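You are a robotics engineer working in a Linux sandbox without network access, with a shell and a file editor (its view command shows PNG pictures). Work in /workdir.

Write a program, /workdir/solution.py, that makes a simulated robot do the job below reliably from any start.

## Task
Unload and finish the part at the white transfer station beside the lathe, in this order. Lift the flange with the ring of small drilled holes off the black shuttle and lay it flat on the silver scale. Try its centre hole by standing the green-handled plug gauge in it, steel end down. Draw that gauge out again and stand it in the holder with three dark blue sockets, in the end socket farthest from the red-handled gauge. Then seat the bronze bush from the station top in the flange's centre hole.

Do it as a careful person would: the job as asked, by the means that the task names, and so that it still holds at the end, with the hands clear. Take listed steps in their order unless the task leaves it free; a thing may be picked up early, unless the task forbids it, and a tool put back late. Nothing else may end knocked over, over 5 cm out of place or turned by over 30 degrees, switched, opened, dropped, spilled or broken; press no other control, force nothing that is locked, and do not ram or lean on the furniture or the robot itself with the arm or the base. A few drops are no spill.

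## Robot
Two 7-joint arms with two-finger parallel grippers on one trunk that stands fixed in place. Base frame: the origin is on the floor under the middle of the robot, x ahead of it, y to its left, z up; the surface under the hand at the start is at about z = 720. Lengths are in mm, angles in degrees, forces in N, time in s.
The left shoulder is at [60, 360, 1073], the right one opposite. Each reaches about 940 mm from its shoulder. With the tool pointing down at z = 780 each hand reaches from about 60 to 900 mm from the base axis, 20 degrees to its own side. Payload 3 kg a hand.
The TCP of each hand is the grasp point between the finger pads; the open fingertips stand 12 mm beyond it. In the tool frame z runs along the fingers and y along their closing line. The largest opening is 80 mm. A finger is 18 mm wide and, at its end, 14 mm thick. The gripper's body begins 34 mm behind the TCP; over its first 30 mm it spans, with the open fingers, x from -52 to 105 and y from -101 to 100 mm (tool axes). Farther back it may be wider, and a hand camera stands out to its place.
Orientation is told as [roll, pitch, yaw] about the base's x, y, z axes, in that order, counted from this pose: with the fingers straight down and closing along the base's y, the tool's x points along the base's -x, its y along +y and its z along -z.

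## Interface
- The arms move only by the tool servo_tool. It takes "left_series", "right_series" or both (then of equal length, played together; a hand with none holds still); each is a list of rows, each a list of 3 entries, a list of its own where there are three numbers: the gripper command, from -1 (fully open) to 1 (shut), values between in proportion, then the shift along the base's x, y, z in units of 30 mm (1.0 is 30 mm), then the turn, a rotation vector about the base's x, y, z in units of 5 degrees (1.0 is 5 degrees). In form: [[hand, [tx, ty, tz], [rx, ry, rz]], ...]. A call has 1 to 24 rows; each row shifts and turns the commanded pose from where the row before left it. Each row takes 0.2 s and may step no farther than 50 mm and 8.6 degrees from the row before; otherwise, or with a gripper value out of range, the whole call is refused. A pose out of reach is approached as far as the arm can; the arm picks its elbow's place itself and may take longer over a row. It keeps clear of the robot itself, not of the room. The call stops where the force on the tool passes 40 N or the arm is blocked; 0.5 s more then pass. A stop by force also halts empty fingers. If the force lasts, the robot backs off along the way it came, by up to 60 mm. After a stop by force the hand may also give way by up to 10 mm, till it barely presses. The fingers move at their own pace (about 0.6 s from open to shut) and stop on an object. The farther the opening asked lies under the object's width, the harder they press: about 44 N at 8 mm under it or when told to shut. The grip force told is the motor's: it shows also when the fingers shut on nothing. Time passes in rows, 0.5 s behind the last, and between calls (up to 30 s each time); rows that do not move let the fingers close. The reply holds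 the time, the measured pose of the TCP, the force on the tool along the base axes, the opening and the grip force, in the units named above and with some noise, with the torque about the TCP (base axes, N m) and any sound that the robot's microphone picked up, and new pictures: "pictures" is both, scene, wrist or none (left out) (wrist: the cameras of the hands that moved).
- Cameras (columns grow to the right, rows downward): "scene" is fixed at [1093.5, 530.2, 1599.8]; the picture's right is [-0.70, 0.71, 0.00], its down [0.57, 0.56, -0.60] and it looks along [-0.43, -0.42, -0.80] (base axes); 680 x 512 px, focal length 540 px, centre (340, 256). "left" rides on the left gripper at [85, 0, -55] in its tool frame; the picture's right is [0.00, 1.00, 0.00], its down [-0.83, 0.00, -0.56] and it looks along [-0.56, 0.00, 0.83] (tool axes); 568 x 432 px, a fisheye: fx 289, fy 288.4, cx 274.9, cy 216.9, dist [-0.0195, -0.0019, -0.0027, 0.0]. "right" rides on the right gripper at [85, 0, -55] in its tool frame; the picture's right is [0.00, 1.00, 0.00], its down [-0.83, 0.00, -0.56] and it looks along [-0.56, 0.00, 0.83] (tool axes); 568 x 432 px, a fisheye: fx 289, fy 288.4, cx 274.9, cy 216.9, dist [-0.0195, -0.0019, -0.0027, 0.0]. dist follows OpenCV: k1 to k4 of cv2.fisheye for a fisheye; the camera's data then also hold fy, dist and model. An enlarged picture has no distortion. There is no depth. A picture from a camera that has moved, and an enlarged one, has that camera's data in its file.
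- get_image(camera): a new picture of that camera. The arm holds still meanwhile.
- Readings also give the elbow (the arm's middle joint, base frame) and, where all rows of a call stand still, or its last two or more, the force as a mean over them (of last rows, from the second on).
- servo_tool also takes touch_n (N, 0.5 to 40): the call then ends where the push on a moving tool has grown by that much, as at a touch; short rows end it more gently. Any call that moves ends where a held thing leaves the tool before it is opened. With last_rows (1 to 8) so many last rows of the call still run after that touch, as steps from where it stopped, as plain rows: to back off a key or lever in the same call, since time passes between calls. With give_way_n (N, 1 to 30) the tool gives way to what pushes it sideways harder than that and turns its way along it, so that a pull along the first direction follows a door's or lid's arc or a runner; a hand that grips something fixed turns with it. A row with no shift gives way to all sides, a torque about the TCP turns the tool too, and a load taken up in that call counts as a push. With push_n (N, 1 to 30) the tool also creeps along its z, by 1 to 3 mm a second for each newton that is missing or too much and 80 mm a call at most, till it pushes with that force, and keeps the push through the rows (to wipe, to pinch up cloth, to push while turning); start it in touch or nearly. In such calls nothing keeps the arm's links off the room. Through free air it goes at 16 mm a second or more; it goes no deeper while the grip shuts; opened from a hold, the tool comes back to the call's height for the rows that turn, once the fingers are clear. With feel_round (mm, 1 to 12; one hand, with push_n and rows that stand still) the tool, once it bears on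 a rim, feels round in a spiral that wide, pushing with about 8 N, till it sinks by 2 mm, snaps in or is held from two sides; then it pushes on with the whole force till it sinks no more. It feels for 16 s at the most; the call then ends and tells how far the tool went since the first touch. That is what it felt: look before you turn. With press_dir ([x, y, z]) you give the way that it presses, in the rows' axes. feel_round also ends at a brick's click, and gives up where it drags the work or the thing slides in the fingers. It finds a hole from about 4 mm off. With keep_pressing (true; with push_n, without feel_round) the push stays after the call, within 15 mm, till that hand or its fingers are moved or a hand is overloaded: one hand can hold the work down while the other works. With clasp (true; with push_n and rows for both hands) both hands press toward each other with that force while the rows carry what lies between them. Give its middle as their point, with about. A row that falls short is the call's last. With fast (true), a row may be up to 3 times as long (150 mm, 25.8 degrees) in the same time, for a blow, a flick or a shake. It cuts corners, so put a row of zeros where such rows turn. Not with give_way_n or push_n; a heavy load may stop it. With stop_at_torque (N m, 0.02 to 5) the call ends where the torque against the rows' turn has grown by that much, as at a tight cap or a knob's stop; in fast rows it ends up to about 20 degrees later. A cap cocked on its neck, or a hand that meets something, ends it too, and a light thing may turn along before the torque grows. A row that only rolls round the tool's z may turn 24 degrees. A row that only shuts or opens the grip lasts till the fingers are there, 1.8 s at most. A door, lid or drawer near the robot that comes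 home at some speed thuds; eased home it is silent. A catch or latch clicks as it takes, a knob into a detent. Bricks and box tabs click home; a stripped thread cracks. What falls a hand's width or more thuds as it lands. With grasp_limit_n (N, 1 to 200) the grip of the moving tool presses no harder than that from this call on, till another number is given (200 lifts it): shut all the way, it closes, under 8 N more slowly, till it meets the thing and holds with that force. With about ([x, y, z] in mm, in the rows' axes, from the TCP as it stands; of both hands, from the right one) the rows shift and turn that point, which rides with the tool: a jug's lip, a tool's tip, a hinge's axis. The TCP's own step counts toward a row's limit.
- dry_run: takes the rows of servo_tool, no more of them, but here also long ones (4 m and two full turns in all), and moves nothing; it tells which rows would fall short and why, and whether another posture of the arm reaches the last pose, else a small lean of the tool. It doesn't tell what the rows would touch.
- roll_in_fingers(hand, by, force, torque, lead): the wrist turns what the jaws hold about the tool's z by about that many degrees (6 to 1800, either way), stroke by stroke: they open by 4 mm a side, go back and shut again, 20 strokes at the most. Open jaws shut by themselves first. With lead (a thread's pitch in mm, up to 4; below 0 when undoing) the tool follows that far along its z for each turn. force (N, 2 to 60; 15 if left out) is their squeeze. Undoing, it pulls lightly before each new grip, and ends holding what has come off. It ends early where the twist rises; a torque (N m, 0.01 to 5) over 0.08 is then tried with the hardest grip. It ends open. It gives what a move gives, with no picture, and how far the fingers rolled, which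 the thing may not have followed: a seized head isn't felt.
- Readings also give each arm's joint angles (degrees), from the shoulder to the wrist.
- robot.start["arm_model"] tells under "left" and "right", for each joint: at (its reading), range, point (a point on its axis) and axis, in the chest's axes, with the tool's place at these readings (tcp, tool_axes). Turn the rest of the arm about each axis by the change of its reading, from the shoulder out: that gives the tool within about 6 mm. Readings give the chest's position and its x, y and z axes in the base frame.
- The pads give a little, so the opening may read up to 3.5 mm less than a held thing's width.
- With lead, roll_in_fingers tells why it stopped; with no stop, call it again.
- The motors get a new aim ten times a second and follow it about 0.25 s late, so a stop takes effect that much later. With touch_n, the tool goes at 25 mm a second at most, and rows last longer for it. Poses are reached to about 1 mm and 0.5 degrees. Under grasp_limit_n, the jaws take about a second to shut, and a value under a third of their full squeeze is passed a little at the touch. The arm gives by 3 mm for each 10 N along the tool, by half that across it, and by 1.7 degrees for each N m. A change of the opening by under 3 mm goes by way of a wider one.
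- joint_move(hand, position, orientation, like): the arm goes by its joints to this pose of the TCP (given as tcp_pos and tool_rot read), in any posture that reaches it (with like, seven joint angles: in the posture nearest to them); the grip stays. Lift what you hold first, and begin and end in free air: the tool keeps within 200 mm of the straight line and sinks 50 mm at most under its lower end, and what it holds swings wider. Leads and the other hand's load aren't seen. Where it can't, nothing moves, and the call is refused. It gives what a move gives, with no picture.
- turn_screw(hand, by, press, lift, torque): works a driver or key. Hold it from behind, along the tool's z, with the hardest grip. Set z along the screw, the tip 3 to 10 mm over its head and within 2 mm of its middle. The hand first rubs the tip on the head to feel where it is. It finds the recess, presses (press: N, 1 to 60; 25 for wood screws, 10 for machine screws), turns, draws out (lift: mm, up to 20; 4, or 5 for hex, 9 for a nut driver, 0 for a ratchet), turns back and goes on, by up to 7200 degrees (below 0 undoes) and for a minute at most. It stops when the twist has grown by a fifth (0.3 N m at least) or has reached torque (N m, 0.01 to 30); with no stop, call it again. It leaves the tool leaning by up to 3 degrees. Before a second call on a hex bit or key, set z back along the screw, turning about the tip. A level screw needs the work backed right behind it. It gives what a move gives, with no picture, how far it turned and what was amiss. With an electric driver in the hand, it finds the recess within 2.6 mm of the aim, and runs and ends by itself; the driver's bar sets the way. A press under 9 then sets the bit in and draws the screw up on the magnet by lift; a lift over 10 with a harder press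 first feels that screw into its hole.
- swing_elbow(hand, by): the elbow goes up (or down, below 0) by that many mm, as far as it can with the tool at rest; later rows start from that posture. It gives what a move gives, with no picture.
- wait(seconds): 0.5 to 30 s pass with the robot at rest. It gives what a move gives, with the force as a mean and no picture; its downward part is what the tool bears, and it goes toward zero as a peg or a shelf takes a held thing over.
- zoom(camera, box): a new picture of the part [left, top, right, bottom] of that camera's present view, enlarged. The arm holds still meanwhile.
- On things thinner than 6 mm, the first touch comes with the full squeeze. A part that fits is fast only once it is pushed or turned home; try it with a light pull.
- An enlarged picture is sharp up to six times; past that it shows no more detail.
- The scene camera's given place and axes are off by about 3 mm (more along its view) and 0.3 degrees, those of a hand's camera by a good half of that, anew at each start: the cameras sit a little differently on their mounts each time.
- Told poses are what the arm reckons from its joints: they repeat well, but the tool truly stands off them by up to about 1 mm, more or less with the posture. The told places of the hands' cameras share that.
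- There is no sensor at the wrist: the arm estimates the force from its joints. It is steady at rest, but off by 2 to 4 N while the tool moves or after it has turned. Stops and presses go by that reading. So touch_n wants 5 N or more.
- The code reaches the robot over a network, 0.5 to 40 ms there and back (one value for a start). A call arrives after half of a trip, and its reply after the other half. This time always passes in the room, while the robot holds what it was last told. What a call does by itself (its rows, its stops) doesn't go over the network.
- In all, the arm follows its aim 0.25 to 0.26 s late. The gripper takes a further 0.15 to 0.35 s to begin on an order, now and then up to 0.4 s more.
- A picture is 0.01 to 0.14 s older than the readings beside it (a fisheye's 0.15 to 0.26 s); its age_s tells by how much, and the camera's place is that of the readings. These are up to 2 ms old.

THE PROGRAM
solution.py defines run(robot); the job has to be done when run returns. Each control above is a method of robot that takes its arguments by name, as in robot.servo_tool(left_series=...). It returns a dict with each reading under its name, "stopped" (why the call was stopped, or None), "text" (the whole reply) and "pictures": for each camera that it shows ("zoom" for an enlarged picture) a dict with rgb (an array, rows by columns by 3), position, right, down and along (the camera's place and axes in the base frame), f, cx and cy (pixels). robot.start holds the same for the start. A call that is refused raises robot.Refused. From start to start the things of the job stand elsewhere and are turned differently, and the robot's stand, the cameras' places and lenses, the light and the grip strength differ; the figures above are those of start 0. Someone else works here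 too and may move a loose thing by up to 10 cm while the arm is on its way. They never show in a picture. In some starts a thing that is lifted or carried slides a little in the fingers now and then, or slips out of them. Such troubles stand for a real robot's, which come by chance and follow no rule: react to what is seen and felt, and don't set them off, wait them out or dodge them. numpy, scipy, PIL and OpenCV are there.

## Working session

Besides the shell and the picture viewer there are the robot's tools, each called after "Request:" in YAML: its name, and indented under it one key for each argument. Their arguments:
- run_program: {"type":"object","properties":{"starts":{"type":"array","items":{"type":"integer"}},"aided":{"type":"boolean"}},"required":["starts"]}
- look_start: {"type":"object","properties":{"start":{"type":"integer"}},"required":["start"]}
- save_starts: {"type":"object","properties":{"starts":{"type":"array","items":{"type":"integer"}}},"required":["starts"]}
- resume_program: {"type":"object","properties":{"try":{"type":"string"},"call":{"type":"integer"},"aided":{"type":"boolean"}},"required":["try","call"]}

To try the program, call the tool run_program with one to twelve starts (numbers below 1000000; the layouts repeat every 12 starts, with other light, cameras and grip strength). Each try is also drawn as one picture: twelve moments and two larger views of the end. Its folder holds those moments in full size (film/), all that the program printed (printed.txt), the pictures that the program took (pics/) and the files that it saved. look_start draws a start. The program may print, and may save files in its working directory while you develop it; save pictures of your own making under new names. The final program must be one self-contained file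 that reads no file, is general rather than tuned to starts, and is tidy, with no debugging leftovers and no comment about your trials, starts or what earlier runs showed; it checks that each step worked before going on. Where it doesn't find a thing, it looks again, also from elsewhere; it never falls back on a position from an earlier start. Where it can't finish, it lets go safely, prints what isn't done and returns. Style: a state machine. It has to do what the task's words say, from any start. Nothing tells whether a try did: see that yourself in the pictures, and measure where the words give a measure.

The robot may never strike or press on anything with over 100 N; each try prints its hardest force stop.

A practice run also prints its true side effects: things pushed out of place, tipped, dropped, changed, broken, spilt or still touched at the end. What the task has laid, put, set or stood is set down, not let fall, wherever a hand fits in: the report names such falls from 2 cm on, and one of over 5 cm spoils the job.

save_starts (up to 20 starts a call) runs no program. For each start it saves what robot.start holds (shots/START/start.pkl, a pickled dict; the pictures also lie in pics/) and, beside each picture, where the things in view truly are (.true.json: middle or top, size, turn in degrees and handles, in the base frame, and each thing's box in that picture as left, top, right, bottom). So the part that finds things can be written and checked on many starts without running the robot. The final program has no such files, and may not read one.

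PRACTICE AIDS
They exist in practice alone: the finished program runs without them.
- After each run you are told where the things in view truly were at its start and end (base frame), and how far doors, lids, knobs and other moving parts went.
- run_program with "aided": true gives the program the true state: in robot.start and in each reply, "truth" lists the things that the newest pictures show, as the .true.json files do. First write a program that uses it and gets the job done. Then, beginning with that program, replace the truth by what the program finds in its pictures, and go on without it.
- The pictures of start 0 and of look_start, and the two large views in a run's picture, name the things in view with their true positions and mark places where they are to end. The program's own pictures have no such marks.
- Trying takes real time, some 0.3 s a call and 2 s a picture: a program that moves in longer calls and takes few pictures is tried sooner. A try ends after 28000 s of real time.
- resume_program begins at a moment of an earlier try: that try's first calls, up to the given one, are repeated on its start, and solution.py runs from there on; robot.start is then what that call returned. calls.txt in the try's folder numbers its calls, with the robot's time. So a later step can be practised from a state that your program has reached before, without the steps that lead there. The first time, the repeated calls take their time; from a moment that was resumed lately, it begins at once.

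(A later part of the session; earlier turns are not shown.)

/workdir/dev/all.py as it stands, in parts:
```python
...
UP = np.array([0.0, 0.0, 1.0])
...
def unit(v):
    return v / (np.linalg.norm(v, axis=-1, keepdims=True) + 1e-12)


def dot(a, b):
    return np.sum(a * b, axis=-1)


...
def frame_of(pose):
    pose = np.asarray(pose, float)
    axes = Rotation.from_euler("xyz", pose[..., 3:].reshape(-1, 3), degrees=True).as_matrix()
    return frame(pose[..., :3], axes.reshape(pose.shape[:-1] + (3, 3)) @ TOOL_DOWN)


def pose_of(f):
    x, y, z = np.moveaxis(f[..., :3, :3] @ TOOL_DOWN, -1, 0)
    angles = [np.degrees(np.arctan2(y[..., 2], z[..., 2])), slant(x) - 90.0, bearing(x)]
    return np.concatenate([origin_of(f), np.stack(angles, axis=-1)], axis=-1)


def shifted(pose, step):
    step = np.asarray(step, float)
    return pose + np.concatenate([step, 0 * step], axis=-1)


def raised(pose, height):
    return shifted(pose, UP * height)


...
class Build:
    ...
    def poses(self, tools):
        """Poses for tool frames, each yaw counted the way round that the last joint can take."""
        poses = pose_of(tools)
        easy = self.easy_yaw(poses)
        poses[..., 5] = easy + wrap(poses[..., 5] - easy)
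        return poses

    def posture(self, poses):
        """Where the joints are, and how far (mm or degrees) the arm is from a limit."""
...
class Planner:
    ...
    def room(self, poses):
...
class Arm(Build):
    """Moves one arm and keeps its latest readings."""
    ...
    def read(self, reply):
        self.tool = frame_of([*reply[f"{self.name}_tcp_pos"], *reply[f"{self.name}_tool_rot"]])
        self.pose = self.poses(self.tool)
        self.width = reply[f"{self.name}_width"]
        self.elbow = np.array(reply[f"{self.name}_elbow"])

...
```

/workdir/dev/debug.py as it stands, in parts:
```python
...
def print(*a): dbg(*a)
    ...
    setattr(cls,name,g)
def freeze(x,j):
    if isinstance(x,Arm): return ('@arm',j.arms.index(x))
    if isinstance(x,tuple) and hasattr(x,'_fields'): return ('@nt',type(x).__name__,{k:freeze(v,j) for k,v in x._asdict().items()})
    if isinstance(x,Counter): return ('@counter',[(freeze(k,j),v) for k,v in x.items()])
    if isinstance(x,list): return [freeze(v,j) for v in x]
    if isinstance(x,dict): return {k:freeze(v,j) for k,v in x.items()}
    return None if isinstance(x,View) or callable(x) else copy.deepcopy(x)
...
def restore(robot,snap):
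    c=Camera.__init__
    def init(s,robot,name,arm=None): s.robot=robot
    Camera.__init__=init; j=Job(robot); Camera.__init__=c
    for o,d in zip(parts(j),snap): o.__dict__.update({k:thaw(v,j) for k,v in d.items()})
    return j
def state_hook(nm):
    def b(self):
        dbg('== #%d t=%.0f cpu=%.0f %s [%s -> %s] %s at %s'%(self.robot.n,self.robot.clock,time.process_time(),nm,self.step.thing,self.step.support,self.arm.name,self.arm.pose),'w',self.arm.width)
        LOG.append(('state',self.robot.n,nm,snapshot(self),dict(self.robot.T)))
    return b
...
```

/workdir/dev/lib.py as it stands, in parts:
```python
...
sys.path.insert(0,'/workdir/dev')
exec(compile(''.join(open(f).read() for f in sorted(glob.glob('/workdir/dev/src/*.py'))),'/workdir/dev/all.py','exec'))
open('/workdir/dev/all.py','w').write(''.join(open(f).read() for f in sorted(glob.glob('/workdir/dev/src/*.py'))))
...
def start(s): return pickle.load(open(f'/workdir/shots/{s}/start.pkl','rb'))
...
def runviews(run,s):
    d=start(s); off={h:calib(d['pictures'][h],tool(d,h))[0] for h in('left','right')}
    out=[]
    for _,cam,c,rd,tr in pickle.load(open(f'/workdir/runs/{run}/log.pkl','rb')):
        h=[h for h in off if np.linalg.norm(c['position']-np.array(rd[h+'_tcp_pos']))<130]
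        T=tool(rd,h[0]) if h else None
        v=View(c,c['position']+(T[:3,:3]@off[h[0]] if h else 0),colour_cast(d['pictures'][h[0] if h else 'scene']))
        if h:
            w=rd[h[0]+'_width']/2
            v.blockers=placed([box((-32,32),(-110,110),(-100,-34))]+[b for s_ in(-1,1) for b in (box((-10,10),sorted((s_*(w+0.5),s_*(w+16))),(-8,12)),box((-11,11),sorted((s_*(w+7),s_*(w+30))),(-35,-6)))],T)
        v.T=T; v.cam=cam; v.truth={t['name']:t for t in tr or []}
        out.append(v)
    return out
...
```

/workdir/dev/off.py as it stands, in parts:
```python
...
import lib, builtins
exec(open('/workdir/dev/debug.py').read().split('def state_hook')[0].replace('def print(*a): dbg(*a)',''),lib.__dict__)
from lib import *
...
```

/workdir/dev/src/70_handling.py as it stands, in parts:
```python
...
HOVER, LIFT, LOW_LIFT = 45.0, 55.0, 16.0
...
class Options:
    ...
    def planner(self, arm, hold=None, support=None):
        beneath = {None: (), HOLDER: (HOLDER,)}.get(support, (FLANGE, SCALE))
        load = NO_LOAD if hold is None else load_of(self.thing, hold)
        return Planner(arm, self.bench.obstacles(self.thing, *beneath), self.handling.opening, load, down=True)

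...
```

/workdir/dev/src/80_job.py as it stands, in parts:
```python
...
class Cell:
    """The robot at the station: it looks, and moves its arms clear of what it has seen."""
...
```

```bash
cd /workdir/dev; cat mc.py; echo -----; cat sim.py; echo -----; cat all.py; echo ----; sed -n 1,62p src/30_models.py
```

```text
"""Monte Carlo of fallen things: rest poses"""
from sim import *
import sim
sim.VERB=False
def setup(s,step):
    j=mkjob(s); b=j.bench
    b.note(FLANGE,{0:frame([884,152,738.]),7:frame([877,160,738.]),3:frame([859,106,738.])}.get(s,b.places[SCALE]@frame(UP*SCALE_TOP)))
    if step is SEAT_BUSH: b.note(GAUGE,seat_of(STOW_GAUGE,b.places))
    j.steps=list(STEPS[STEPS.index(step):]); return j
def fall(j,rng):
    b=j.bench; th=j.step.thing; hull=MODELS[th].hull
    solids=b.fixed(STATION_FLOORS)+b.solids(th)+placed([drum(90,(24,32))],b.places[FLANGE])
    gap=lambda P:np.min([s.distance(carry_points(P,hull)).min(axis=-1) for s in solids],axis=0)
    a=origin_of(b.places[th]) if j.step is not STOW_GAUGE else origin_of(b.places[FLANGE]); c=origin_of(seat_of(j.step,b.places))
    com=30 if th==GAUGE else 15; t0=94 if th==GAUGE else 83
    while 1:
        p=a+rng.uniform()*(c-a)+rng.normal(0,20 if th==GAUGE else 35,3); yaw=rng.uniform(0,360)
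        zs=np.arange(734.,800,1.5); best=None
        for tilt in ([94,88,82,76,70,62,54,100,108] if th==GAUGE else [83]):
            P=frame(np.outer(zs,UP))@tipped(np.r_[p[:2],0],com,yaw,tilt); g=gap(P)>-1.2
            if not g[-1]: continue
            k=len(zs)-np.argmin(g[::-1]) if not g.all() else 0
            if best is None or k<best[0]: best=k,P[k],tilt
        if best is None or best[0]>8: continue
        P=best[1]
        if best[2]==t0:
            d=heading(yaw+rng.choice([-90,90])); 
            for _ in range(int(rng.exponential(15 if th==GAUGE else 40)/2)):
                Q=frame(2*d)@P
                if gap(Q)<-1.3: break
                P=Q
        x,y,_=(carry_points(P,UP[None]*com)[0]-origin_of(b.station))@b.station[:3,:3]
        if STATION_X[0]<x<STATION_X[1] and STATION_Y[0]<y<STATION_Y[1]: return P
if __name__=='__main__':
    rng=np.random.default_rng(0); D=[]
    for s in range(12):
        for k,n in ((1,6),(2,4),(3,8)):
            j=setup(s,STEPS[k])
            D+=[(s,k,fall(j,rng)) for _ in range(n)]
    pickle.dump(D,open('falls.pkl','wb'))
-----
"""kinematic rehearsal of the planner on true layouts (no pictures)"""
from lib import *
import lib
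np.set_printoptions(precision=0)
class R:
    Refused=KeyError
    def __init__(s,st): s.start=st
def mkjob(s):
    j=Job(R(start(s))); j.bench.station=sframe(s); T=truth2(s)
    if s==10:
        T['gauge holder']=dict(name='',centre=[328,-8,736.5],yaw=-90,tilt=0,size=[0,0,33]); T['red plug gauge']=dict(name='',centre=[328,-66,785.5],yaw=0,tilt=0,size=[0,0,115])
    for n in MODELS: j.bench.note(n,tframe(T[NAMES[n]]))
    return j
def play(self,poses,**k):
    self.aim=self.pose=poses[-1]; self.tool=frame_of(self.pose); lib.ROWS+=len(poses)
Arm.play=play; Arm.raise_elbow=lambda s:None; Cell.glance=lambda *a:None; Cell.check_grip=lambda s:None; lib.ROWS=0
r0=Planner.route
VERB=True
def route(self,a,b):
    t=time.time(); r=r0(self,a,b)
    if VERB and (not r or time.time()-t>2): print('        route',self.build.name,r and ' '.join(str(np.rint(c).astype(int).tolist()) for c in r),'room %.0f'%min(self.room(self.line(a,b)).min() for a,b in zip(r,r[1:])) if r else '','(%.1fs)'%(time.time()-t))
    return r
Planner.route=route
l0=Planner.level_route
def lr(self,a,b,c):
    t=time.time(); r=l0(self,a,b,c)
    if VERB: print('        level',r and ' '.join(str(np.rint(c).astype(int).tolist()).replace(',','') for c in r),'room %.0f'%min(self.room(self.line(a,b)).min() for a,b in zip(r,r[1:])) if r else '','(%.1fs)'%(time.time()-t))
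    return r
Planner.level_route=lr
I=lambda p:np.rint(p).astype(int).tolist()
def rehearse(j):
    middle = carry_points(j.bench.station, np.array([[-260.0, -100.0, 0.0]]))[0]
    j.engage(j.nearer_arm(middle)); j.look_over(middle, bearing(j.bench.station[:3, 0]) - 90 * j.arm.side)
    again=0
    for _ in range(12):
        if not j.steps: return
        th=j.step.thing; t=time.time(); j.choose_way(); p=j.way; t=time.time()-t; a=j.arm
        rest=frame_of(p.put)@np.linalg.inv(p.hold); off=apart(origin_of(rest),origin_of(j.bench.places[SCALE]))
        if VERB: print('  ',th[:6],a.name,'hold',I(pose_of(p.hold)[[1,4]]),'pick',I(p.pick),'put',I(p.put),p.side,'slack',I(a.posture(np.array([p.pick,p.put])).slack),'cost %.0f'%(p.cost),'SPOT' if p.support is None else '','off %.0f'%off if th==FLANGE else '','%.1fs'%t)
        a.width=a.opening=HANDLING[th].opening
        if apart(a.pose,p.pick)>60: j.look_over(origin_of(j.bench.places[th]),p.pick[5])
        j.travel(a,raised(p.pick,HOVER)); j.held,j.hold=th,p.hold; j.bench.forget(th,p.pick[:3]); a.opening=0; a.width=HANDLING[th].widths[1]-4
        a.play([raised(p.pick,LOW_LIFT if j.cradling else LIFT)]); j.travel(a,raised(p.put,j.depth+LOW_LIFT if j.cradling else LIFT)); j.held=None; j.bench.note(th,rest if slant(axis_of(rest))>30 else frame(origin_of(rest))); a.width=a.opening=HANDLING[th].opening
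        if p.support is None: continue
        if th==FLANGE and not again:
            again=1
            if j.can_centre(): continue
        j.steps.pop(0)
    raise Setback('loop')
if __name__=='__main__':
    for s in map(int,sys.argv[1:]):
        print('layout',s); lib.ROWS=0
        try: rehearse(mkjob(s))
        except Setback as e: print('   SETBACK',e)
-----
"""Lay the flange on the scale, try its bore with the green gauge, stow the gauge, seat the bush.

Lengths are in mm, angles in degrees, forces in N.  A pose is [x, y, z, roll, pitch, yaw]
of a TCP in the base frame; a frame is a 4 x 4 matrix.
"""
import contextlib
import copy
import itertools
from collections import Counter, namedtuple

import cv2
import numpy as np
from scipy.spatial.transform import Rotation

UP = np.array([0.0, 0.0, 1.0])
TOOL_DOWN = np.diag([-1.0, 1.0, -1.0])


# ---------------------------------------------------------------- geometry

def unit(v):
    return v / (np.linalg.norm(v, axis=-1, keepdims=True) + 1e-12)


def dot(a, b):
    return np.sum(a * b, axis=-1)


def wrap(angle, period=360.0):
    return (angle + period / 2) % period - period / 2


def bearing(v):
    return np.degrees(np.arctan2(v[..., 1], v[..., 0]))


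def heading(angle):
    a = np.radians(angle)
    return np.stack([np.cos(a), np.sin(a), 0 * a], axis=-1)


def apart(a, b):
    """Distance as seen from above."""
    return np.linalg.norm(np.asarray(a)[..., :2] - np.asarray(b)[..., :2], axis=-1)


def slant(axis):
    return np.degrees(np.arccos(np.clip(axis[..., 2], -1, 1)))


def turn(vector):
    return Rotation.from_rotvec(vector, degrees=True).as_matrix()


def swing(a, b):
    """The smallest rotation that takes direction a to direction b."""
    return Rotation.align_vectors([b], [a])[0].as_matrix()


def frame(origin, axes=np.eye(3)):
    origin = np.asarray(origin, float)
    f = np.zeros(np.broadcast_shapes(origin.shape[:-1], axes.shape[:-2]) + (4, 4))
    f[..., :3, :3], f[..., :3, 3], f[..., 3, 3] = axes, origin, 1
    return f


def spin(angles):
    return frame(np.zeros(3), turn(np.multiply.outer(angles, UP)))


def turned_about(point, axes):
    return frame(point, axes) @ frame(-np.asarray(point, float))


def origin_of(f):
    return f[..., :3, 3]


def axis_of(f):
    return f[..., :3, 2]


def untwisted(f, like):
    """The frame of a round thing, turned about its z to come nearest to another frame."""
    return frame(origin_of(f), swing(axis_of(like), axis_of(f)) @ like[:3, :3])


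def carry_points(f, points):
    """Points given in a frame (or in each of several), in that frame's parent."""
    return points @ np.swapaxes(f[..., :3, :3], -1, -2) + f[..., None, :3, 3]


def frame_of(pose):
    pose = np.asarray(pose, float)
    axes = Rotation.from_euler("xyz", pose[..., 3:].reshape(-1, 3), degrees=True).as_matrix()
    return frame(pose[..., :3], axes.reshape(pose.shape[:-1] + (3, 3)) @ TOOL_DOWN)


def pose_of(f):
    x, y, z = np.moveaxis(f[..., :3, :3] @ TOOL_DOWN, -1, 0)
    angles = [np.degrees(np.arctan2(y[..., 2], z[..., 2])), slant(x) - 90.0, bearing(x)]
    return np.concatenate([origin_of(f), np.stack(angles, axis=-1)], axis=-1)


def shifted(pose, step):
    step = np.asarray(step, float)
    return pose + np.concatenate([step, 0 * step], axis=-1)


def raised(pose, height):
    return shifted(pose, UP * height)


class Solid(namedtuple("Solid", "frame half corner")):
    """A box whose upright edges may be rounded, up to a cylinder."""

    def within(self, parent):
        return Solid(parent @ self.frame, self.half, self.corner)

    def distance(self, points):
        q = np.abs((points - origin_of(self.frame)) @ self.frame[:3, :3]) - self.half
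        x, y, z = q[..., 0] + self.corner, q[..., 1] + self.corner, q[..., 2]
        side = np.hypot(x.clip(0), y.clip(0)) + np.maximum(x, y).clip(max=0) - self.corner
        return np.hypot(side.clip(0), z.clip(0)) + np.maximum(side, z).clip(max=0)

    def hides(self, eye, points):
        """Whether the sight lines from the eye to the points pass through the solid."""
        lines = points - eye
        length = np.linalg.norm(lines, axis=-1)
        rays = lines / length[:, None]
        middle = origin_of(self.frame) - eye
        near = np.flatnonzero(middle @ middle - (rays @ middle) ** 2 < self.half @ self.half)
        gone = np.zeros(len(near))
        hidden = np.zeros(len(points), bool)
        for _ in range(24):
            gap = self.distance(eye + gone[:, None] * rays[near])
            hidden[near[gap < 0]] = True
            gone = gone + gap + 1.0
            going = (gap >= 0) & (gone < length[near])
            near, gone = near[going], gone[going]
            if not len(near):
                break
        return hidden


def box(xs, ys, zs, corner=0.0):
    spans = np.array([xs, ys, zs], float)
    return Solid(frame(spans.mean(axis=1)), np.ptp(spans, axis=1) / 2, corner)


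def drum(radius, zs, x=0.0, y=0.0):
    return box((x - radius, x + radius), (y - radius, y + radius), zs, radius)


def rod(a, b, radius):
    half = np.linalg.norm(b - a) / 2 + radius * 0.8
    return drum(radius, (-half, half)).within(frame((a + b) / 2, swing(UP, b - a)))


def combinations(*choices):
    return np.array(list(itertools.product(*choices)), float)


def lattice(xs, ys):
    return combinations(xs, ys, [0])


def balls(radius, xs, ys, zs):
    """A lattice of spheres, each [x, y, z, radius]."""
    return combinations(xs, ys, zs, [radius])


def placed(solids, parent):
    return [solid.within(parent) for solid in solids]


# ---------------------------------------------------------------- pictures

def colour_cast(picture):
    """The tint of a camera and its light, taking most of the workshop to be grey."""
    colours = picture["rgb"].reshape(-1, 3).astype(float)
    colours = colours[(colours.min(axis=1) > 15) & (colours.max(axis=1) < 245)]
    return np.median(colours / colours.mean(axis=1, keepdims=True), axis=0)


class View:
    """A picture with its camera, and the solids that stand in its way."""

    def __init__(self, picture, eye, cast=1.0, blockers=()):
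        self.rgb = (picture["rgb"] / cast).astype(np.float32)
        self.eye = np.asarray(eye, float)
        self.axes = np.array([picture["right"], picture["down"], picture["along"]], float)
        self.focal = np.array([picture["f"], picture.get("fy", picture["f"])])
        self.centre = np.array([picture["cx"], picture["cy"]]) - 0.5
        fisheye = picture.get("model") == "fisheye"
        self.lens = np.r_[np.asarray(picture["dist"])[::-1], 1.0] if fisheye else None
        self.size = np.array(self.rgb.shape[1::-1])
        self.blockers = list(blockers)
        self.smooth = cv2.GaussianBlur(self.rgb, (0, 0), 0.8)
        self.hsv = cv2.cvtColor(self.smooth / 255, cv2.COLOR_RGB2HSV)

    def toward(self, point, radius, solids):
        """This view with just those blockers and solids that may hide something near a point."""
        line = np.linspace(self.eye, point, 60)
        view = copy.copy(self)
        view.blockers = [solid for solid in [*self.blockers, *solids]
                         if np.any(solid.distance(line) < np.linspace(12, radius + 12, 60))]
        return view

    def pixels(self, points):
        local = (points - self.eye) @ self.axes.T
        across, depth = local[..., :2], local[..., 2:]
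        if self.lens is None:
            return self.centre + self.focal * across / np.maximum(depth, 1.0)
        off = np.linalg.norm(across, axis=-1, keepdims=True) + 1e-9
        angle = np.minimum(np.arctan2(off, depth), 1.6)
        return self.centre + self.focal * across / off * angle * np.polyval(self.lens, angle ** 2)

    def rays(self, pixels):
        across = (pixels - self.centre) / self.focal
        off = np.linalg.norm(across, axis=-1, keepdims=True) + 1e-9
        angle = np.arctan(off)
        if self.lens is not None:
            for _ in range(8):
                angle = off / np.polyval(self.lens, angle ** 2)
        return np.concatenate([across / off * np.sin(angle), np.cos(angle)], axis=-1) @ self.axes

    def at_height(self, pixels, z):
        rays = self.rays(pixels)
        return self.eye + rays * (z - self.eye[2]) / np.minimum(rays[..., 2:], -1e-3)

    def grain(self, point):
        """Millimetres to a pixel at that point."""
        return np.linalg.norm(point - self.eye, axis=-1) / self.focal[0]

    def frames(self, points):
        pixels = self.pixels(points)
        inside = np.all((pixels > 2) & (pixels < self.size - 3), axis=-1)
        if self.lens is not None:
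            inside &= np.linalg.norm((pixels - self.centre) / self.focal, axis=-1) < 1.0
        return inside

    def sees(self, points, solids=()):
        seen = self.frames(points)
        for solid in [*self.blockers, *solids]:
            seen[seen] = ~solid.hides(self.eye, points[seen])
        return seen

    def sample(self, pixels, image=None):
        image = self.smooth if image is None else image
        return cv2.remap(image, pixels.astype(np.float32), None, cv2.INTER_LINEAR,
                         borderMode=cv2.BORDER_REPLICATE)


class Paint(namedtuple("Paint", "hue spread saturation")):
    def shows(self, hsv):
        hue, saturation, value = np.moveaxis(hsv, -1, 0)
        return ((np.abs(wrap(hue - self.hue)) < self.spread) & (saturation > self.saturation)
                & (saturation * value > 0.015)).astype(np.uint8)


# An outline is an array of edge points, each [x, y, z, tangent x, y, z, shade].  With shade 1
# the side to the left of the tangent is the brighter one, with -1 the darker, with 0 either.

def ring(radius, z, shade=0, count=48, x=0.0, y=0.0):
    angles = np.arange(count) * 360.0 / count
    return np.c_[radius * heading(angles) + [x, y, z], heading(angles + 90), np.full(count, shade)]


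def edge(a, b, shade=0, count=10):
    a, b = np.asarray(a, float), np.asarray(b, float)
    points = a + (np.arange(count)[:, None] + 0.5) / count * (b - a)
    return np.c_[points, np.tile(unit(b - a), (count, 1)), np.full(count, shade)]


def polygon(corners, shade=0, count=10):
< truncated lines 373-2008 >
..., LAY_FLANGE)
            return self.retry(self.verify)
        if self.step.thing != FLANGE and self.is_done(self.step):
            return self.verify
        self.choose_way()
        return self.approach

    def approach(self):
        """Bring the open fingers over the thing, and measure it from there."""
        thing, arm, way = self.step.thing, self.arm, self.way
        expected = self.bench.places[thing]
        arm.opening = HANDLING[thing].opening
        self.travel(arm, raised(way.pick, HOVER))
        seen = untwisted(self.inspect(thing, self.glance()), expected)
        if self.is_done(self.step) and thing != FLANGE:
            return self.verify
        pose = arm.poses(seen @ np.linalg.inv(expected) @ frame_of(way.pick))
        if has_fallen(thing, expected):
            pose[3:5] = way.pick[3:5]
        planner = self.options.planner(arm)
        if (planner.length(pose, way.pick) > 25 or axis_of(seen) @ axis_of(expected) < 0.95
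                or planner.room(planner.line(arm.aim, pose)).min() < 0):
            raise Setback(f"the {thing} or something near it is not where it was seen")
        self.way = way._replace(pick=pose)
        return self.grip

    def grip(self):
        """Lower the fingers round the thing and shut them."""
        thing, arm, pose = self.step.thing, self.arm, self.way.pick
        place = self.bench.places[thing]
        way_in = 25 * UP
        if thing == FLANGE:
            way_in = -30 * axis_of(frame_of(pose))
            pose = shifted(pose, frame_of(pose)[:3, :2] @ [self.retry_shift, arm.trim])
        self.failed_poses.append(pose)
        self.went(arm.slide(shifted(pose, 1.5 * way_in)))
        self.went(arm.settle(shifted(pose, way_in)))
        arrived = arm.feel(pose, within=4)
        if thing == FLANGE:
            self.check_straddle(np.linalg.norm(arm.pose[:3] - pose[:3]))
        if not arrived:
            raise Setback(f"the fingers met something before they were round the {thing}")
        arm.set_fingers(0.0, HANDLING[thing].squeeze)
        self.held, self.hold = thing, self.way.hold
        self.check_grip()
        self.failed_poses.pop()
        hanging = thing == GAUGE and slant(axis_of(self.held_place())) < 5
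        return self.swing_up if hanging and has_fallen(thing, place) else self.lift

    def swing_up(self):
        """Raise the handle of a fallen gauge in a light grip, so that it swings upright on its plug."""
        arm, place = self.arm, self.bench.places[GAUGE]
        hinge = unit(np.cross(axis_of(place), UP))
        pivot = origin_of(place) - PLUG_RADIUS * np.cross(hinge, axis_of(place))
        spoke = arm.pose[:3] - 4 * UP - pivot
        arc = turn(np.outer(np.linspace(0, slant(axis_of(place)), 36), hinge)) @ spoke - spoke
        paths = [shifted(arm.aim, arc * [share, share, 1.03]) for share in (0.9, 0.5, 0.0)]
        planner = self.options.planner(arm)
        arm.set_fingers(0.0, LIGHT_GRIP)
        self.went(arm.play(max(paths, key=lambda path: min(planner.room(path[4:]).min(), 10))))
        arm.set_fingers(0.0)
        return self.lift

    def lift(self):
        """Lift the thing clear, and see how it is held."""
        self.went(self.arm.slide(raised(self.arm.aim, LOW_LIFT if self.cradling else LIFT), pace=4))
        self.bench.forget(self.held, self.arm.pose[:3])
        self.glance()
        return self.carry

    def carry(self):
        """Bring the thing over its resting place, with a look ahead on the way."""
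        for short in (150.0, 0.0):
            self.choose_way()
            self.withdraw(LEAST_ROOM)
            self.travel(self.arm, raised(self.way.put, self.depth + LOW_LIFT if self.cradling else LIFT), short)
            if short:
                self.glance(self.scene)
                self.glance()
        self.rest = frame_of(self.way.put) @ np.linalg.inv(self.hold)
        return self.shift_grip if self.depth and grip_shift(self.held, self.hold) else self.align

    def shift_grip(self):
        """Stand the bush beside the bore, and take it by the collar, which leaves its sleeve free."""
        arm, rise = self.arm, grip_shift(BUSH, self.hold)
        self.sight_home(rise)
        ledge = self.rest @ LEDGE
        pose = arm.poses(ledge @ self.hold)
        self.went(arm.settle(raised(pose, 8)))
        stands = arm.feel(raised(pose, -3), within=7)
        self.went(None if stands else "the bush met something")
        arm.set_fingers(2 * COLLAR_RADIUS + 8)
        self.held = None
        self.bench.note(BUSH, ledge)
        self.went(arm.slide(raised(pose, grip_shift(BUSH, self.hold)), pace=4))
        arm.set_fingers(0.0)
        self.held, self.hold = BUSH, np.linalg.inv(ledge) @ arm.tool
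        self.way = self.way._replace(put=raised(self.way.put, rise))
        self.went(arm.slide(raised(arm.aim, 6), pace=3))
        return self.align

    def align(self):
        """Line the thing up just over its resting place, by sight."""
        arm, way = self.arm, self.way
        for _ in range(4):
            goal = raised(self.sight_home(), self.depth + 6)
            miss = np.linalg.norm(goal[:3] - arm.pose[:3])
            self.went(arm.settle(goal))
            if miss < 2.5 or not self.depth:
                break
        return self.check_scale if way.support == SCALE else self.enter if way.side else self.lower

    def check_scale(self):
        """Make sure that the scale is still under the flange; else go back to where it can be seen."""
        place = self.bench.places[SCALE]
        views = [self.behind_load(self.take(camera)) for camera in (self.eyes[self.arm], self.scene)]
        fit = self.bench.track(views, SCALE, place)
        there = fit.score > FIND_SCORE and apart(origin_of(fit.frame), origin_of(place)) < 8
        if not there and self.setbacks[self.step] < 4:
            self.bench.missing.add(SCALE)
            self.went(self.arm.slide(raised(self.way.put, LIFT)))
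            self.travel(self.arm, self.way.pick)
            raise Setback("the scale is not where it was seen")
        return self.lower

    def enter(self):
        """Dip the edge of the tilted thing into the bore, and right it against the bore's wall."""
        arm = self.arm
        mouth = self.rest @ frame([self.retry_shift, 0, self.depth])
        stages = np.vstack([np.linspace(a, b, 9) for a, b in zip(ENTRY_PATH, ENTRY_PATH[1:])])
        poses = [arm.poses(mouth @ entry(self.way.side, *stage) @ self.hold) for stage in stages]
        arm.set_fingers(0.0, FULL_GRIP)
        self.went(arm.settle(poses[0]))
        self.went(arm.play(poses))
        if arm.pose[2] > arm.aim[2] + 2.2:
            self.misses += 1
            raise Setback(f"the {self.held} stands on the edge of the bore")
        self.misses = 0
        return self.lower

    def lower(self):
        """Lower the thing until it bears on its support, or is well inside it."""
        arm = self.arm
        home = arm.poses(self.rest @ self.hold)
        margin = max(self.depth - 9, 6)
        # With the bush, the fingertips meet the flange before it is home.
        arm.feel(raised(arm.aim, home[2] - 8 - arm.aim[2]), within=8 + (margin if self.held == BUSH else 6),
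                 forces=(10, 14, 19))
        self.check_grip()
        if arm.pose[2] > home[2] + margin:
            self.failed_poses.append(self.way.put)
            raise Setback(f"the {self.held} does not go down")
        if self.way.side:
            dragged = frame((origin_of(self.held_place()) - origin_of(self.rest)) * [1, 1, 0])
            self.rest = dragged @ self.rest
            self.bench.note(FLANGE, dragged @ self.bench.places[FLANGE])
        return self.release

    def release(self):
        """Let go, and draw the fingers clear."""
        arm, thing = self.arm, self.held
        if self.depth:
            self.went(arm.slide(raised(arm.aim, 1.5)))
        arm.set_fingers(HANDLING[thing].opening)
        self.held = None
        self.bench.note(thing, self.rest if slant(axis_of(self.rest)) > 40 else frame(origin_of(self.rest)))
        if thing == BUSH and self.way.support:
            return self.press_home
        self.went(arm.slide(raised(arm.aim, HOVER), pace=5))
        if self.way.support:
            return self.verify
        self.glance()
        return self.retry(self.locate)

    def press_home(self):
        """Push the bush down with the fingertips until its collar bears."""
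        arm = self.arm
        self.went(arm.slide(raised(arm.aim, 20), pace=5))
        arm.set_fingers(12.0)
        tip = carry_points(arm.tool, FINGERTIP * UP[None])[0]
        self.went(arm.slide(shifted(arm.aim, (origin_of(self.rest) - tip) * [1, 1, 0])))
        arm.feel(raised(arm.aim, origin_of(self.rest)[2] + BUSH_TOP - 6 - tip[2]), within=8, forces=(14, 20))
        self.went(arm.slide(raised(arm.aim, HOVER - 10)))
        arm.set_fingers(FULL_OPENING)
        return self.verify

    def verify(self):
        """Check that the thing rests by itself where it should."""
        step = self.step
        self.robot.wait(seconds=1.5)
        if step is LAY_FLANGE:
            self.bench.missing.add(SCALE)
            self.inspect(FLANGE, self.look_over(self.bench.last_seen[FLANGE]))
        else:
            view = self.glance()
            self.inspect(step.thing, view)
            self.inspect(step.support, view)
        self.find_things()
        if not self.is_done(step):
            raise Setback(f"the {step.thing} does not rest where it should")
        if step is LAY_FLANGE and not self.centred and self.can_centre():
            self.centred = True
            return self.locate
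        print(f"Done: {step.words}.")
        del self.steps[:1]
        return self.locate if self.steps else self.finish

    def can_centre(self):
        """Whether a new hold would bring the flange clearly nearer to the middle of the scale."""
        way = self.options.direct(self.options.picks(self.bench.places[FLANGE]))
        if way.cost == np.inf:
            return False
        scale, flange = (origin_of(self.bench.places[name]) for name in (SCALE, FLANGE))
        return apart(origin_of(frame_of(way.put) @ np.linalg.inv(way.hold)), scale) < apart(flange, scale) - 20

    def recover(self):
        """Get clear, and take the step up again."""
        if not self.held:
            self.arm.set_fingers(max(self.arm.opening, HANDLING[self.step.thing].opening))
        self.withdraw()
        return self.carry if self.held else self.locate if self.surveyed else self.survey

    def finish(self):
        """Get clear, and see that all is still as it was left."""
        self.look_over(self.bench.last_seen[FLANGE])
        self.park(self.arm)
        self.glance(self.scene)
        self.steps = [step for step in (STOW_GAUGE, SEAT_BUSH) if not self.is_done(step)]
        if self.steps:
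            raise Setback(f"the {self.step.thing} seems to have been moved")
        print("The job is done.")

    def give_up(self):
        """Set down what is held, get clear, and tell what is left."""
        arm, troubles = self.arm, (Setback, self.robot.Refused)
        if self.held:
            with contextlib.suppress(*troubles):
                self.withdraw()
                way = self.options.stopover(self.in_hand(), 0.0)
                if way.cost < np.inf:
                    self.travel(arm, raised(way.put, HOVER))
            with contextlib.suppress(*troubles):
                arm.feel(raised(arm.aim, STATION_TOP - arm.aim[2]), within=0)
        with contextlib.suppress(*troubles):
            self.held = None
            arm.set_fingers(max(arm.opening, HANDLING[self.step.thing].opening))
            arm.slide(raised(arm.aim, HOVER), pace=5)
            self.park(arm)
        print("Not done: " + "; ".join(step.words for step in self.steps) + ".")


def run(robot):
    Job(robot).run()
----
# ---------------------------------------------------------------- the station and its things

# A thing's own frame has its origin in the middle of its foot, and z up.  The station's frame
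# lies on its top under the middle of the shuttle, with x along the rails, away from the holder.
STATION_TOP, STATION_X, STATION_Y = 720.0, (-542.0, 223.0), (-372.0, 190.0)
SHUTTLE_PIN = 62.0
FLANGE_RADIUS, RECESS_RADIUS, HUB_RADIUS, MOUTH_RADIUS = 89.4, 55.4, 32.0, 15.9
FLANGE_TOP, BORE_MOUTH, HUB_TOP = 32.0, 26.0, 24.0
GAUGE_TOP, HANDLE_TOP, HANDLE_RADIUS = 115.0, 113.0, 9.0
PLUG_TOP, PLUG_LEAD, PLUG_RADIUS = 34.0, 0.5, 14.7
BUSH_TOP, COLLAR_EDGE, COLLAR_SEAT, SLEEVE_LEAD = 28.0, 27.0, 25.0, 0.5
COLLAR_RADIUS, SLEEVE_RADIUS, LINING_RADIUS = 17.9, 14.85, 10.4
GAUGE_LIE, BUSH_LIE = 94.0, 83.0                    # their tilts when they lie on their sides
SCALE_HALF, SCALE_TOP, TARE_KEY = (85.0, 110.0), 18.0, (56.0, -86.0)
SOCKET_PITCH, SOCKET_TOP, SOCKET_FLOOR, SOCKET_OUTER, SOCKET_INNER = 58.0, 33.0, 8.0, 27.5, 16.25

TABLE, BASE_PLATE = STATION_FLOORS = [box(STATION_X, STATION_Y, (-700, 0)), box((-438, 138), (-90, 150), (0, 8.5))]
STATION_SOLIDS = [
    box((-430, 118), (-68, -52), (0, 22)),          # rails
    box((-430, 118), (22, 38), (0, 22)),
    box((-61, 61), (-78, 80), (0, 40)),             # shuttle, its disc and its pin
    drum(42, (0, 44), y=-15),
    drum(14, (0, SHUTTLE_PIN), y=-15),
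    box((-410, 88), (80, 128), (0, 62)),            # drive cylinder, carriage, cable chain, hose
    box((-30, 30), (55, 128), (0, 68)),
    box((-260, 90), (148, 182), (0, 22)),
    box((-405, -255), (128, 215), (20, 50), 30),
    box((-336, -298), (-282, -247), (0, 198)),      # post, with its bar and orange plate
    box((-495, -336), (-255, -246), (166, 190)),
    box((-507, -437), (-247, -242), (32, 188)),
    box((128, 170), (-335, -278), (0, 95)),         # valve block on its post, and slanted cylinder
    box((106, 195), (-335, -230), (95, 222)),
    box((135, 185), (-230, -150), (70, 185)),
    box((135, 185), (-150, -72), (50, 125)),
    box((135, 185), (-112, -72), (0, 50)),
]
FLANGE_RIM = drum(FLANGE_RADIUS, (HUB_TOP, FLANGE_TOP))
KEEP_OUT = [
    box((-545, -485), (105, 200), (0, 30)),         # the corner where a loose socket is kept
    box((-1900, -1190), (-540, -20), (-720, 1500)),  # the cabinet behind the robot
]

# A shape gives its outline for an eye, the solids that hide parts of that outline, the colour
# channels that show it best, and how far (mm) a true edge may lie off the outline.
Shape = namedtuple("Shape", "outline core channels slack")

GREY = np.array([[0.33], [0.33], [0.33]])
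GREEN = np.array([[-0.9, 0.2], [1.2, 0.2], [-0.3, 0.2]])
RED = np.array([[0.9, 0.2], [-0.45, 0.2], [-0.45, 0.2]])
BRONZE = np.array([[0.6, 0.15], [0.4, 0.15], [-1.0, 0.15]])
BLUE = np.array([[-0.7, 0.33], [0.0, 0.33], [1.2, 0.33]])


def rectangle(xs, ys, z, shade=0, count=20):
    return polygon([(xs[i], ys[j], z) for i, j in ((0, 0), (1, 0), (1, 1), (0, 1))], shade, count)


def near_arc(radius, z, eye):
    outline = ring(radius, z)
    return outline[facing(outline, eye)]
```

```bash
cd /workdir/dev; head -c 1200 lib.py; echo ...; cat > snap.py <<'E'
"""load a Job from a debug log's state snapshot (kinematic only)"""
import glob,sys
exec(''.join(open(p).read() for p in sorted(glob.glob('/workdir/dev/src/*.py'))))
import pickle,time
_d=open('/workdir/dev/debug.py').read()
exec(_d[_d.index('def freeze'):_d.index('def state_hook')])
np.set_printoptions(precision=1,suppress=True,linewidth=200,legacy='1.25')
I=lambda p:np.rint(p).astype(int).tolist()
class R:
    Refused=KeyError
    def __init__(s,st): s.start=st
def play(self,poses,**k):
    self.aim=self.pose=poses[-1]; self.tool=frame_of(self.pose)
Arm.play=play; Arm.raise_elbow=lambda s:None; Cell.glance=lambda *a:None; Cell.check_grip=lambda s:None
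_L={}
def log(run):
    if run not in _L: _L.clear(); _L[run]=pickle.load(open(f'/workdir/runs/{run}/log.pkl','rb'))
    return _L[run]
def load(run,call,name=None):
    st,L=log(run); e=[e for e in L if e[0]=='state' and e[1]==call and name in (None,e[2])][0]
    return restore(R(st),e[3])
E
cat > t90.py <<'E'
from snap import *
for run,call in (('061_start159',485),('061_start165',321)):
    j=load(run,call,'approach'); a=j.arm; a.opening=52; p=j.planner(a); g=raised(j.way.pick,HOVER)
    S=np.linalg.inv(j.bench.station)
    print(run,'goal',I(g),'in station',I(pose_of(S@frame_of(g))),'room up',p.room(shifted(g,np.outer(np.arange(0,200,15),UP))),'slack',a.posture(g).slack)
E
python3 t90.py
```

```text
import glob, pickle, json, sys, time
sys.path.insert(0,'/workdir/dev')
exec(compile(''.join(open(f).read() for f in sorted(glob.glob('/workdir/dev/src/*.py'))),'/workdir/dev/all.py','exec'))
open('/workdir/dev/all.py','w').write(''.join(open(f).read() for f in sorted(glob.glob('/workdir/dev/src/*.py'))))
from tab import truth
from mont import mont
from geo import loadpic
np.set_printoptions(precision=2,suppress=True,linewidth=200)
def start(s): return pickle.load(open(f'/workdir/shots/{s}/start.pkl','rb'))
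def draw(view,items,s=2,crop=True,g=0.7):
    im=cv2.resize(view.rgb[:,:,::-1].clip(0,255).astype(np.uint8),None,fx=s,fy=s,interpolation=cv2.INTER_CUBIC); im=(255*(im/255.)**g).astype(np.uint8); allp=[]
    for shape,place in items:
        m=match_edges(view,shape,place,0.8)
        if m is None: continue
        px=view.pixels(carry_points(place,m.points)); allp.append(px)
        for p,mi,w in zip(px,m.misses,m.weights):
            cv2.circle(im,tuple(int(x) for x in ((p+0.5)*s-0.5)*8),8,(0,255,0) if abs(mi)<max(1.1,shape.slack/view.grain(origin_of(place))) and w>0.3 else (0,0,255),-1,cv2.LINE_AA,3)
    if crop and allp:
        a=np.vstack(allp); lo=np.maximum(a.min(0)-15,0)...
061_start159 goal [620, 7, 786, 0, -27, 40] in station [-346, -133, 66, 0, -27, -6] room up [10.2  9.1  6.5  3.   0.2 -1.9 -3.2 -2.7 -1.5 -0.   1.6  3.3  5.   6.8] slack 10.17508074658926
061_start165 goal [700, -30, 794, 24, -27, -60] in station [-317, -215, 74, 24, -27, -105] room up [6.5 5.9 5.3 4.5 3.7 2.9 2.3 2.  2.1 2.6 3.4 4.3 5.4 6.6] slack 6.460435176628991
```

```bash
cd /workdir/dev; cat > t91.py <<'E'
from snap import *
def roll5(a,poses):
    P=a.posture(poses); n=unit(np.cross(UP,P.wrist-a.shoulder)); h=-a.side*P.hinge
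    return np.degrees(np.arccos(dot(n,h).clip(-1,1)))
def bend(a,poses):
    P=a.posture(poses); return P.slack
for run,call in (('061_start159',485),('061_start165',321)):
    j=load(run,call,'approach'); a=j.arm; a.opening=52; p=j.planner(a); g=j.way.pick
    ps=shifted(g,np.outer(np.arange(0,250,20),UP)); print(roll5(a,ps),a.posture(ps).slack)
print(j.robot.start['arm_model']['left']['range'])
import os
rows=[]
for d in sorted(glob.glob('/workdir/runs/0[56]*/log.pkl')):
    run=d.split('/')[-2]
    try: st,L=log(run); j=restore(R(st),[e for e in L if e[0]=='state'][0][3])
    except Exception as e: continue
    best=None
    for e in L:
        if e[0]=='call' and e[2]=='servo_tool':
            for a in j.arms:
                q=e[4][a.name+'_joint angles']
                if best is None or abs(q[4])>abs(best[0][4]): best=q,a,e
    q,a,e=best; a.read(e[4])
    if abs(q[4])>45: print(run,e[1],a.name,I(q),I(a.pose),'model %.0f slack %.0f'%(roll5(a,a.pose),a.posture(a.pose).slack))
E
python3 t91.py
```

```text
[159.  154.3 146.4 132.5 109.4  83.1  58.6  34.6  22.1  16.4  13.3  11.2   9.8] [ 9.7 10.3 10.3  9.1  5.4  1.  -1.9 -3.2 -2.  -0.   2.1  4.4  6.8]
[127.5 123.2 117.8 111.1 102.8  92.9  81.4  69.2  57.9  48.7  41.8  36.5  32.5] [7.5 7.1 6.6 5.9 5.  4.  2.9 2.1 2.  2.6 3.7 5.  6.6]
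[[-164.0, 164.0], [-99.0, 99.0], [-164.0, 164.0], [6.0, 174.0], [-164.0, 164.0], [-33.0, 179.0], [-209.0, 119.0]]
051_start112 156 right [-11, 25, 3, 146, 58, 22, 26] [443, -408, 736, 0, 20, -90] model 62 slack 13
051_start113 181 right [-3, 15, -6, 140, -61, 29, -53] [530, -460, 835, 0, 28, 100] model 64 slack 20
051_start115 146 left [48, 31, -2, 133, -58, 22, -44] [396, 19, 736, 0, 20, -145] model 62 slack 13
051_start116 202 right [16, 25, 5, 146, 55, 30, 18] [390, -196, 736, 0, 28, -50] model 59 slack 22
053_start124 181 right [-11, 25, 4, 146, 58, 22, 26] [445, -409, 737, 0, 20, -90] model 62 slack 13
053_start127 150 left [51, 31, -5, 134, -55, 21, -45] [396, 18, 737, 0, 20, -144] model 62 slack 13
053_start128 157 right [32, 25, -10, 145, 62, 35, 14] [390, -196, 737, 0, 28, -50] model 58 slack 22
053_start130 159 right [3, 40, 9, 118, 46, 32, 49] [599, -206, 736, 0, 28, -80] model 54 slack 26
053_start131 417 right [-3, 38, 9, 124, 116, 51, -164] [610, -190, 774, 0, -65, 60] model 118 slack 46
058_start147 196 left [38, 52, -12, 91, 47, 40, 74] [659, 6, 753, 0, 20, 80] model 34 slack 26
058_start148 240 right [-12, 25, 4, 146, 58, 22, 26] [445, -409, 736, 0, 20, -90] model 63 slack 13
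058_start149 85 right [-23, 41, 8, 97, 45, 27, 60] [770, -538, 859, 19, 27, -111] model 53 slack 20
058_start151 145 left [50, 31, -4, 134, -56, 21, -45] [395, 18, 737, 0, 20, -145] model 61 slack 13
058_start152 162 right [17, 25, 5, 146, 55, 30, 18] [390, -195, 737, 0, 28, -50] model 58 slack 22
058_start154 146 right [3, 40, 9, 117, 46, 32, 49] [599, -204, 737, 0, 28, -80] model 54 slack 26
060_start150 174 right [31, 57, 3, 84, -52, 37, 71] [693, 12, 747, -17, -24, 7] model 49 slack 26
061_start159 365 left [46, 51, -11, 97, -59, 40, -51] [640, 27, 744, 0, 43, -140] model 69 slack 36
061_start160 161 right [-2, 25, -4, 146, 63, 24, 22] [444, -408, 736, 0, 20, -90] model 64 slack 13
061_start163 147 left [49, 31, -3, 133, -57, 22, -44] [396, 19, 737, 0, 20, -144] model 62 slack 13
061_start164 199 right [19, 25, 3, 146, 56, 31, 18] [390, -195, 737, 0, 28, -50] model 58 slack 22
061_start165 304 left [20, 52, 5, 93, 70, 48, 50] [638, -16, 760, 2, 50, 82] model 74 slack 41
```

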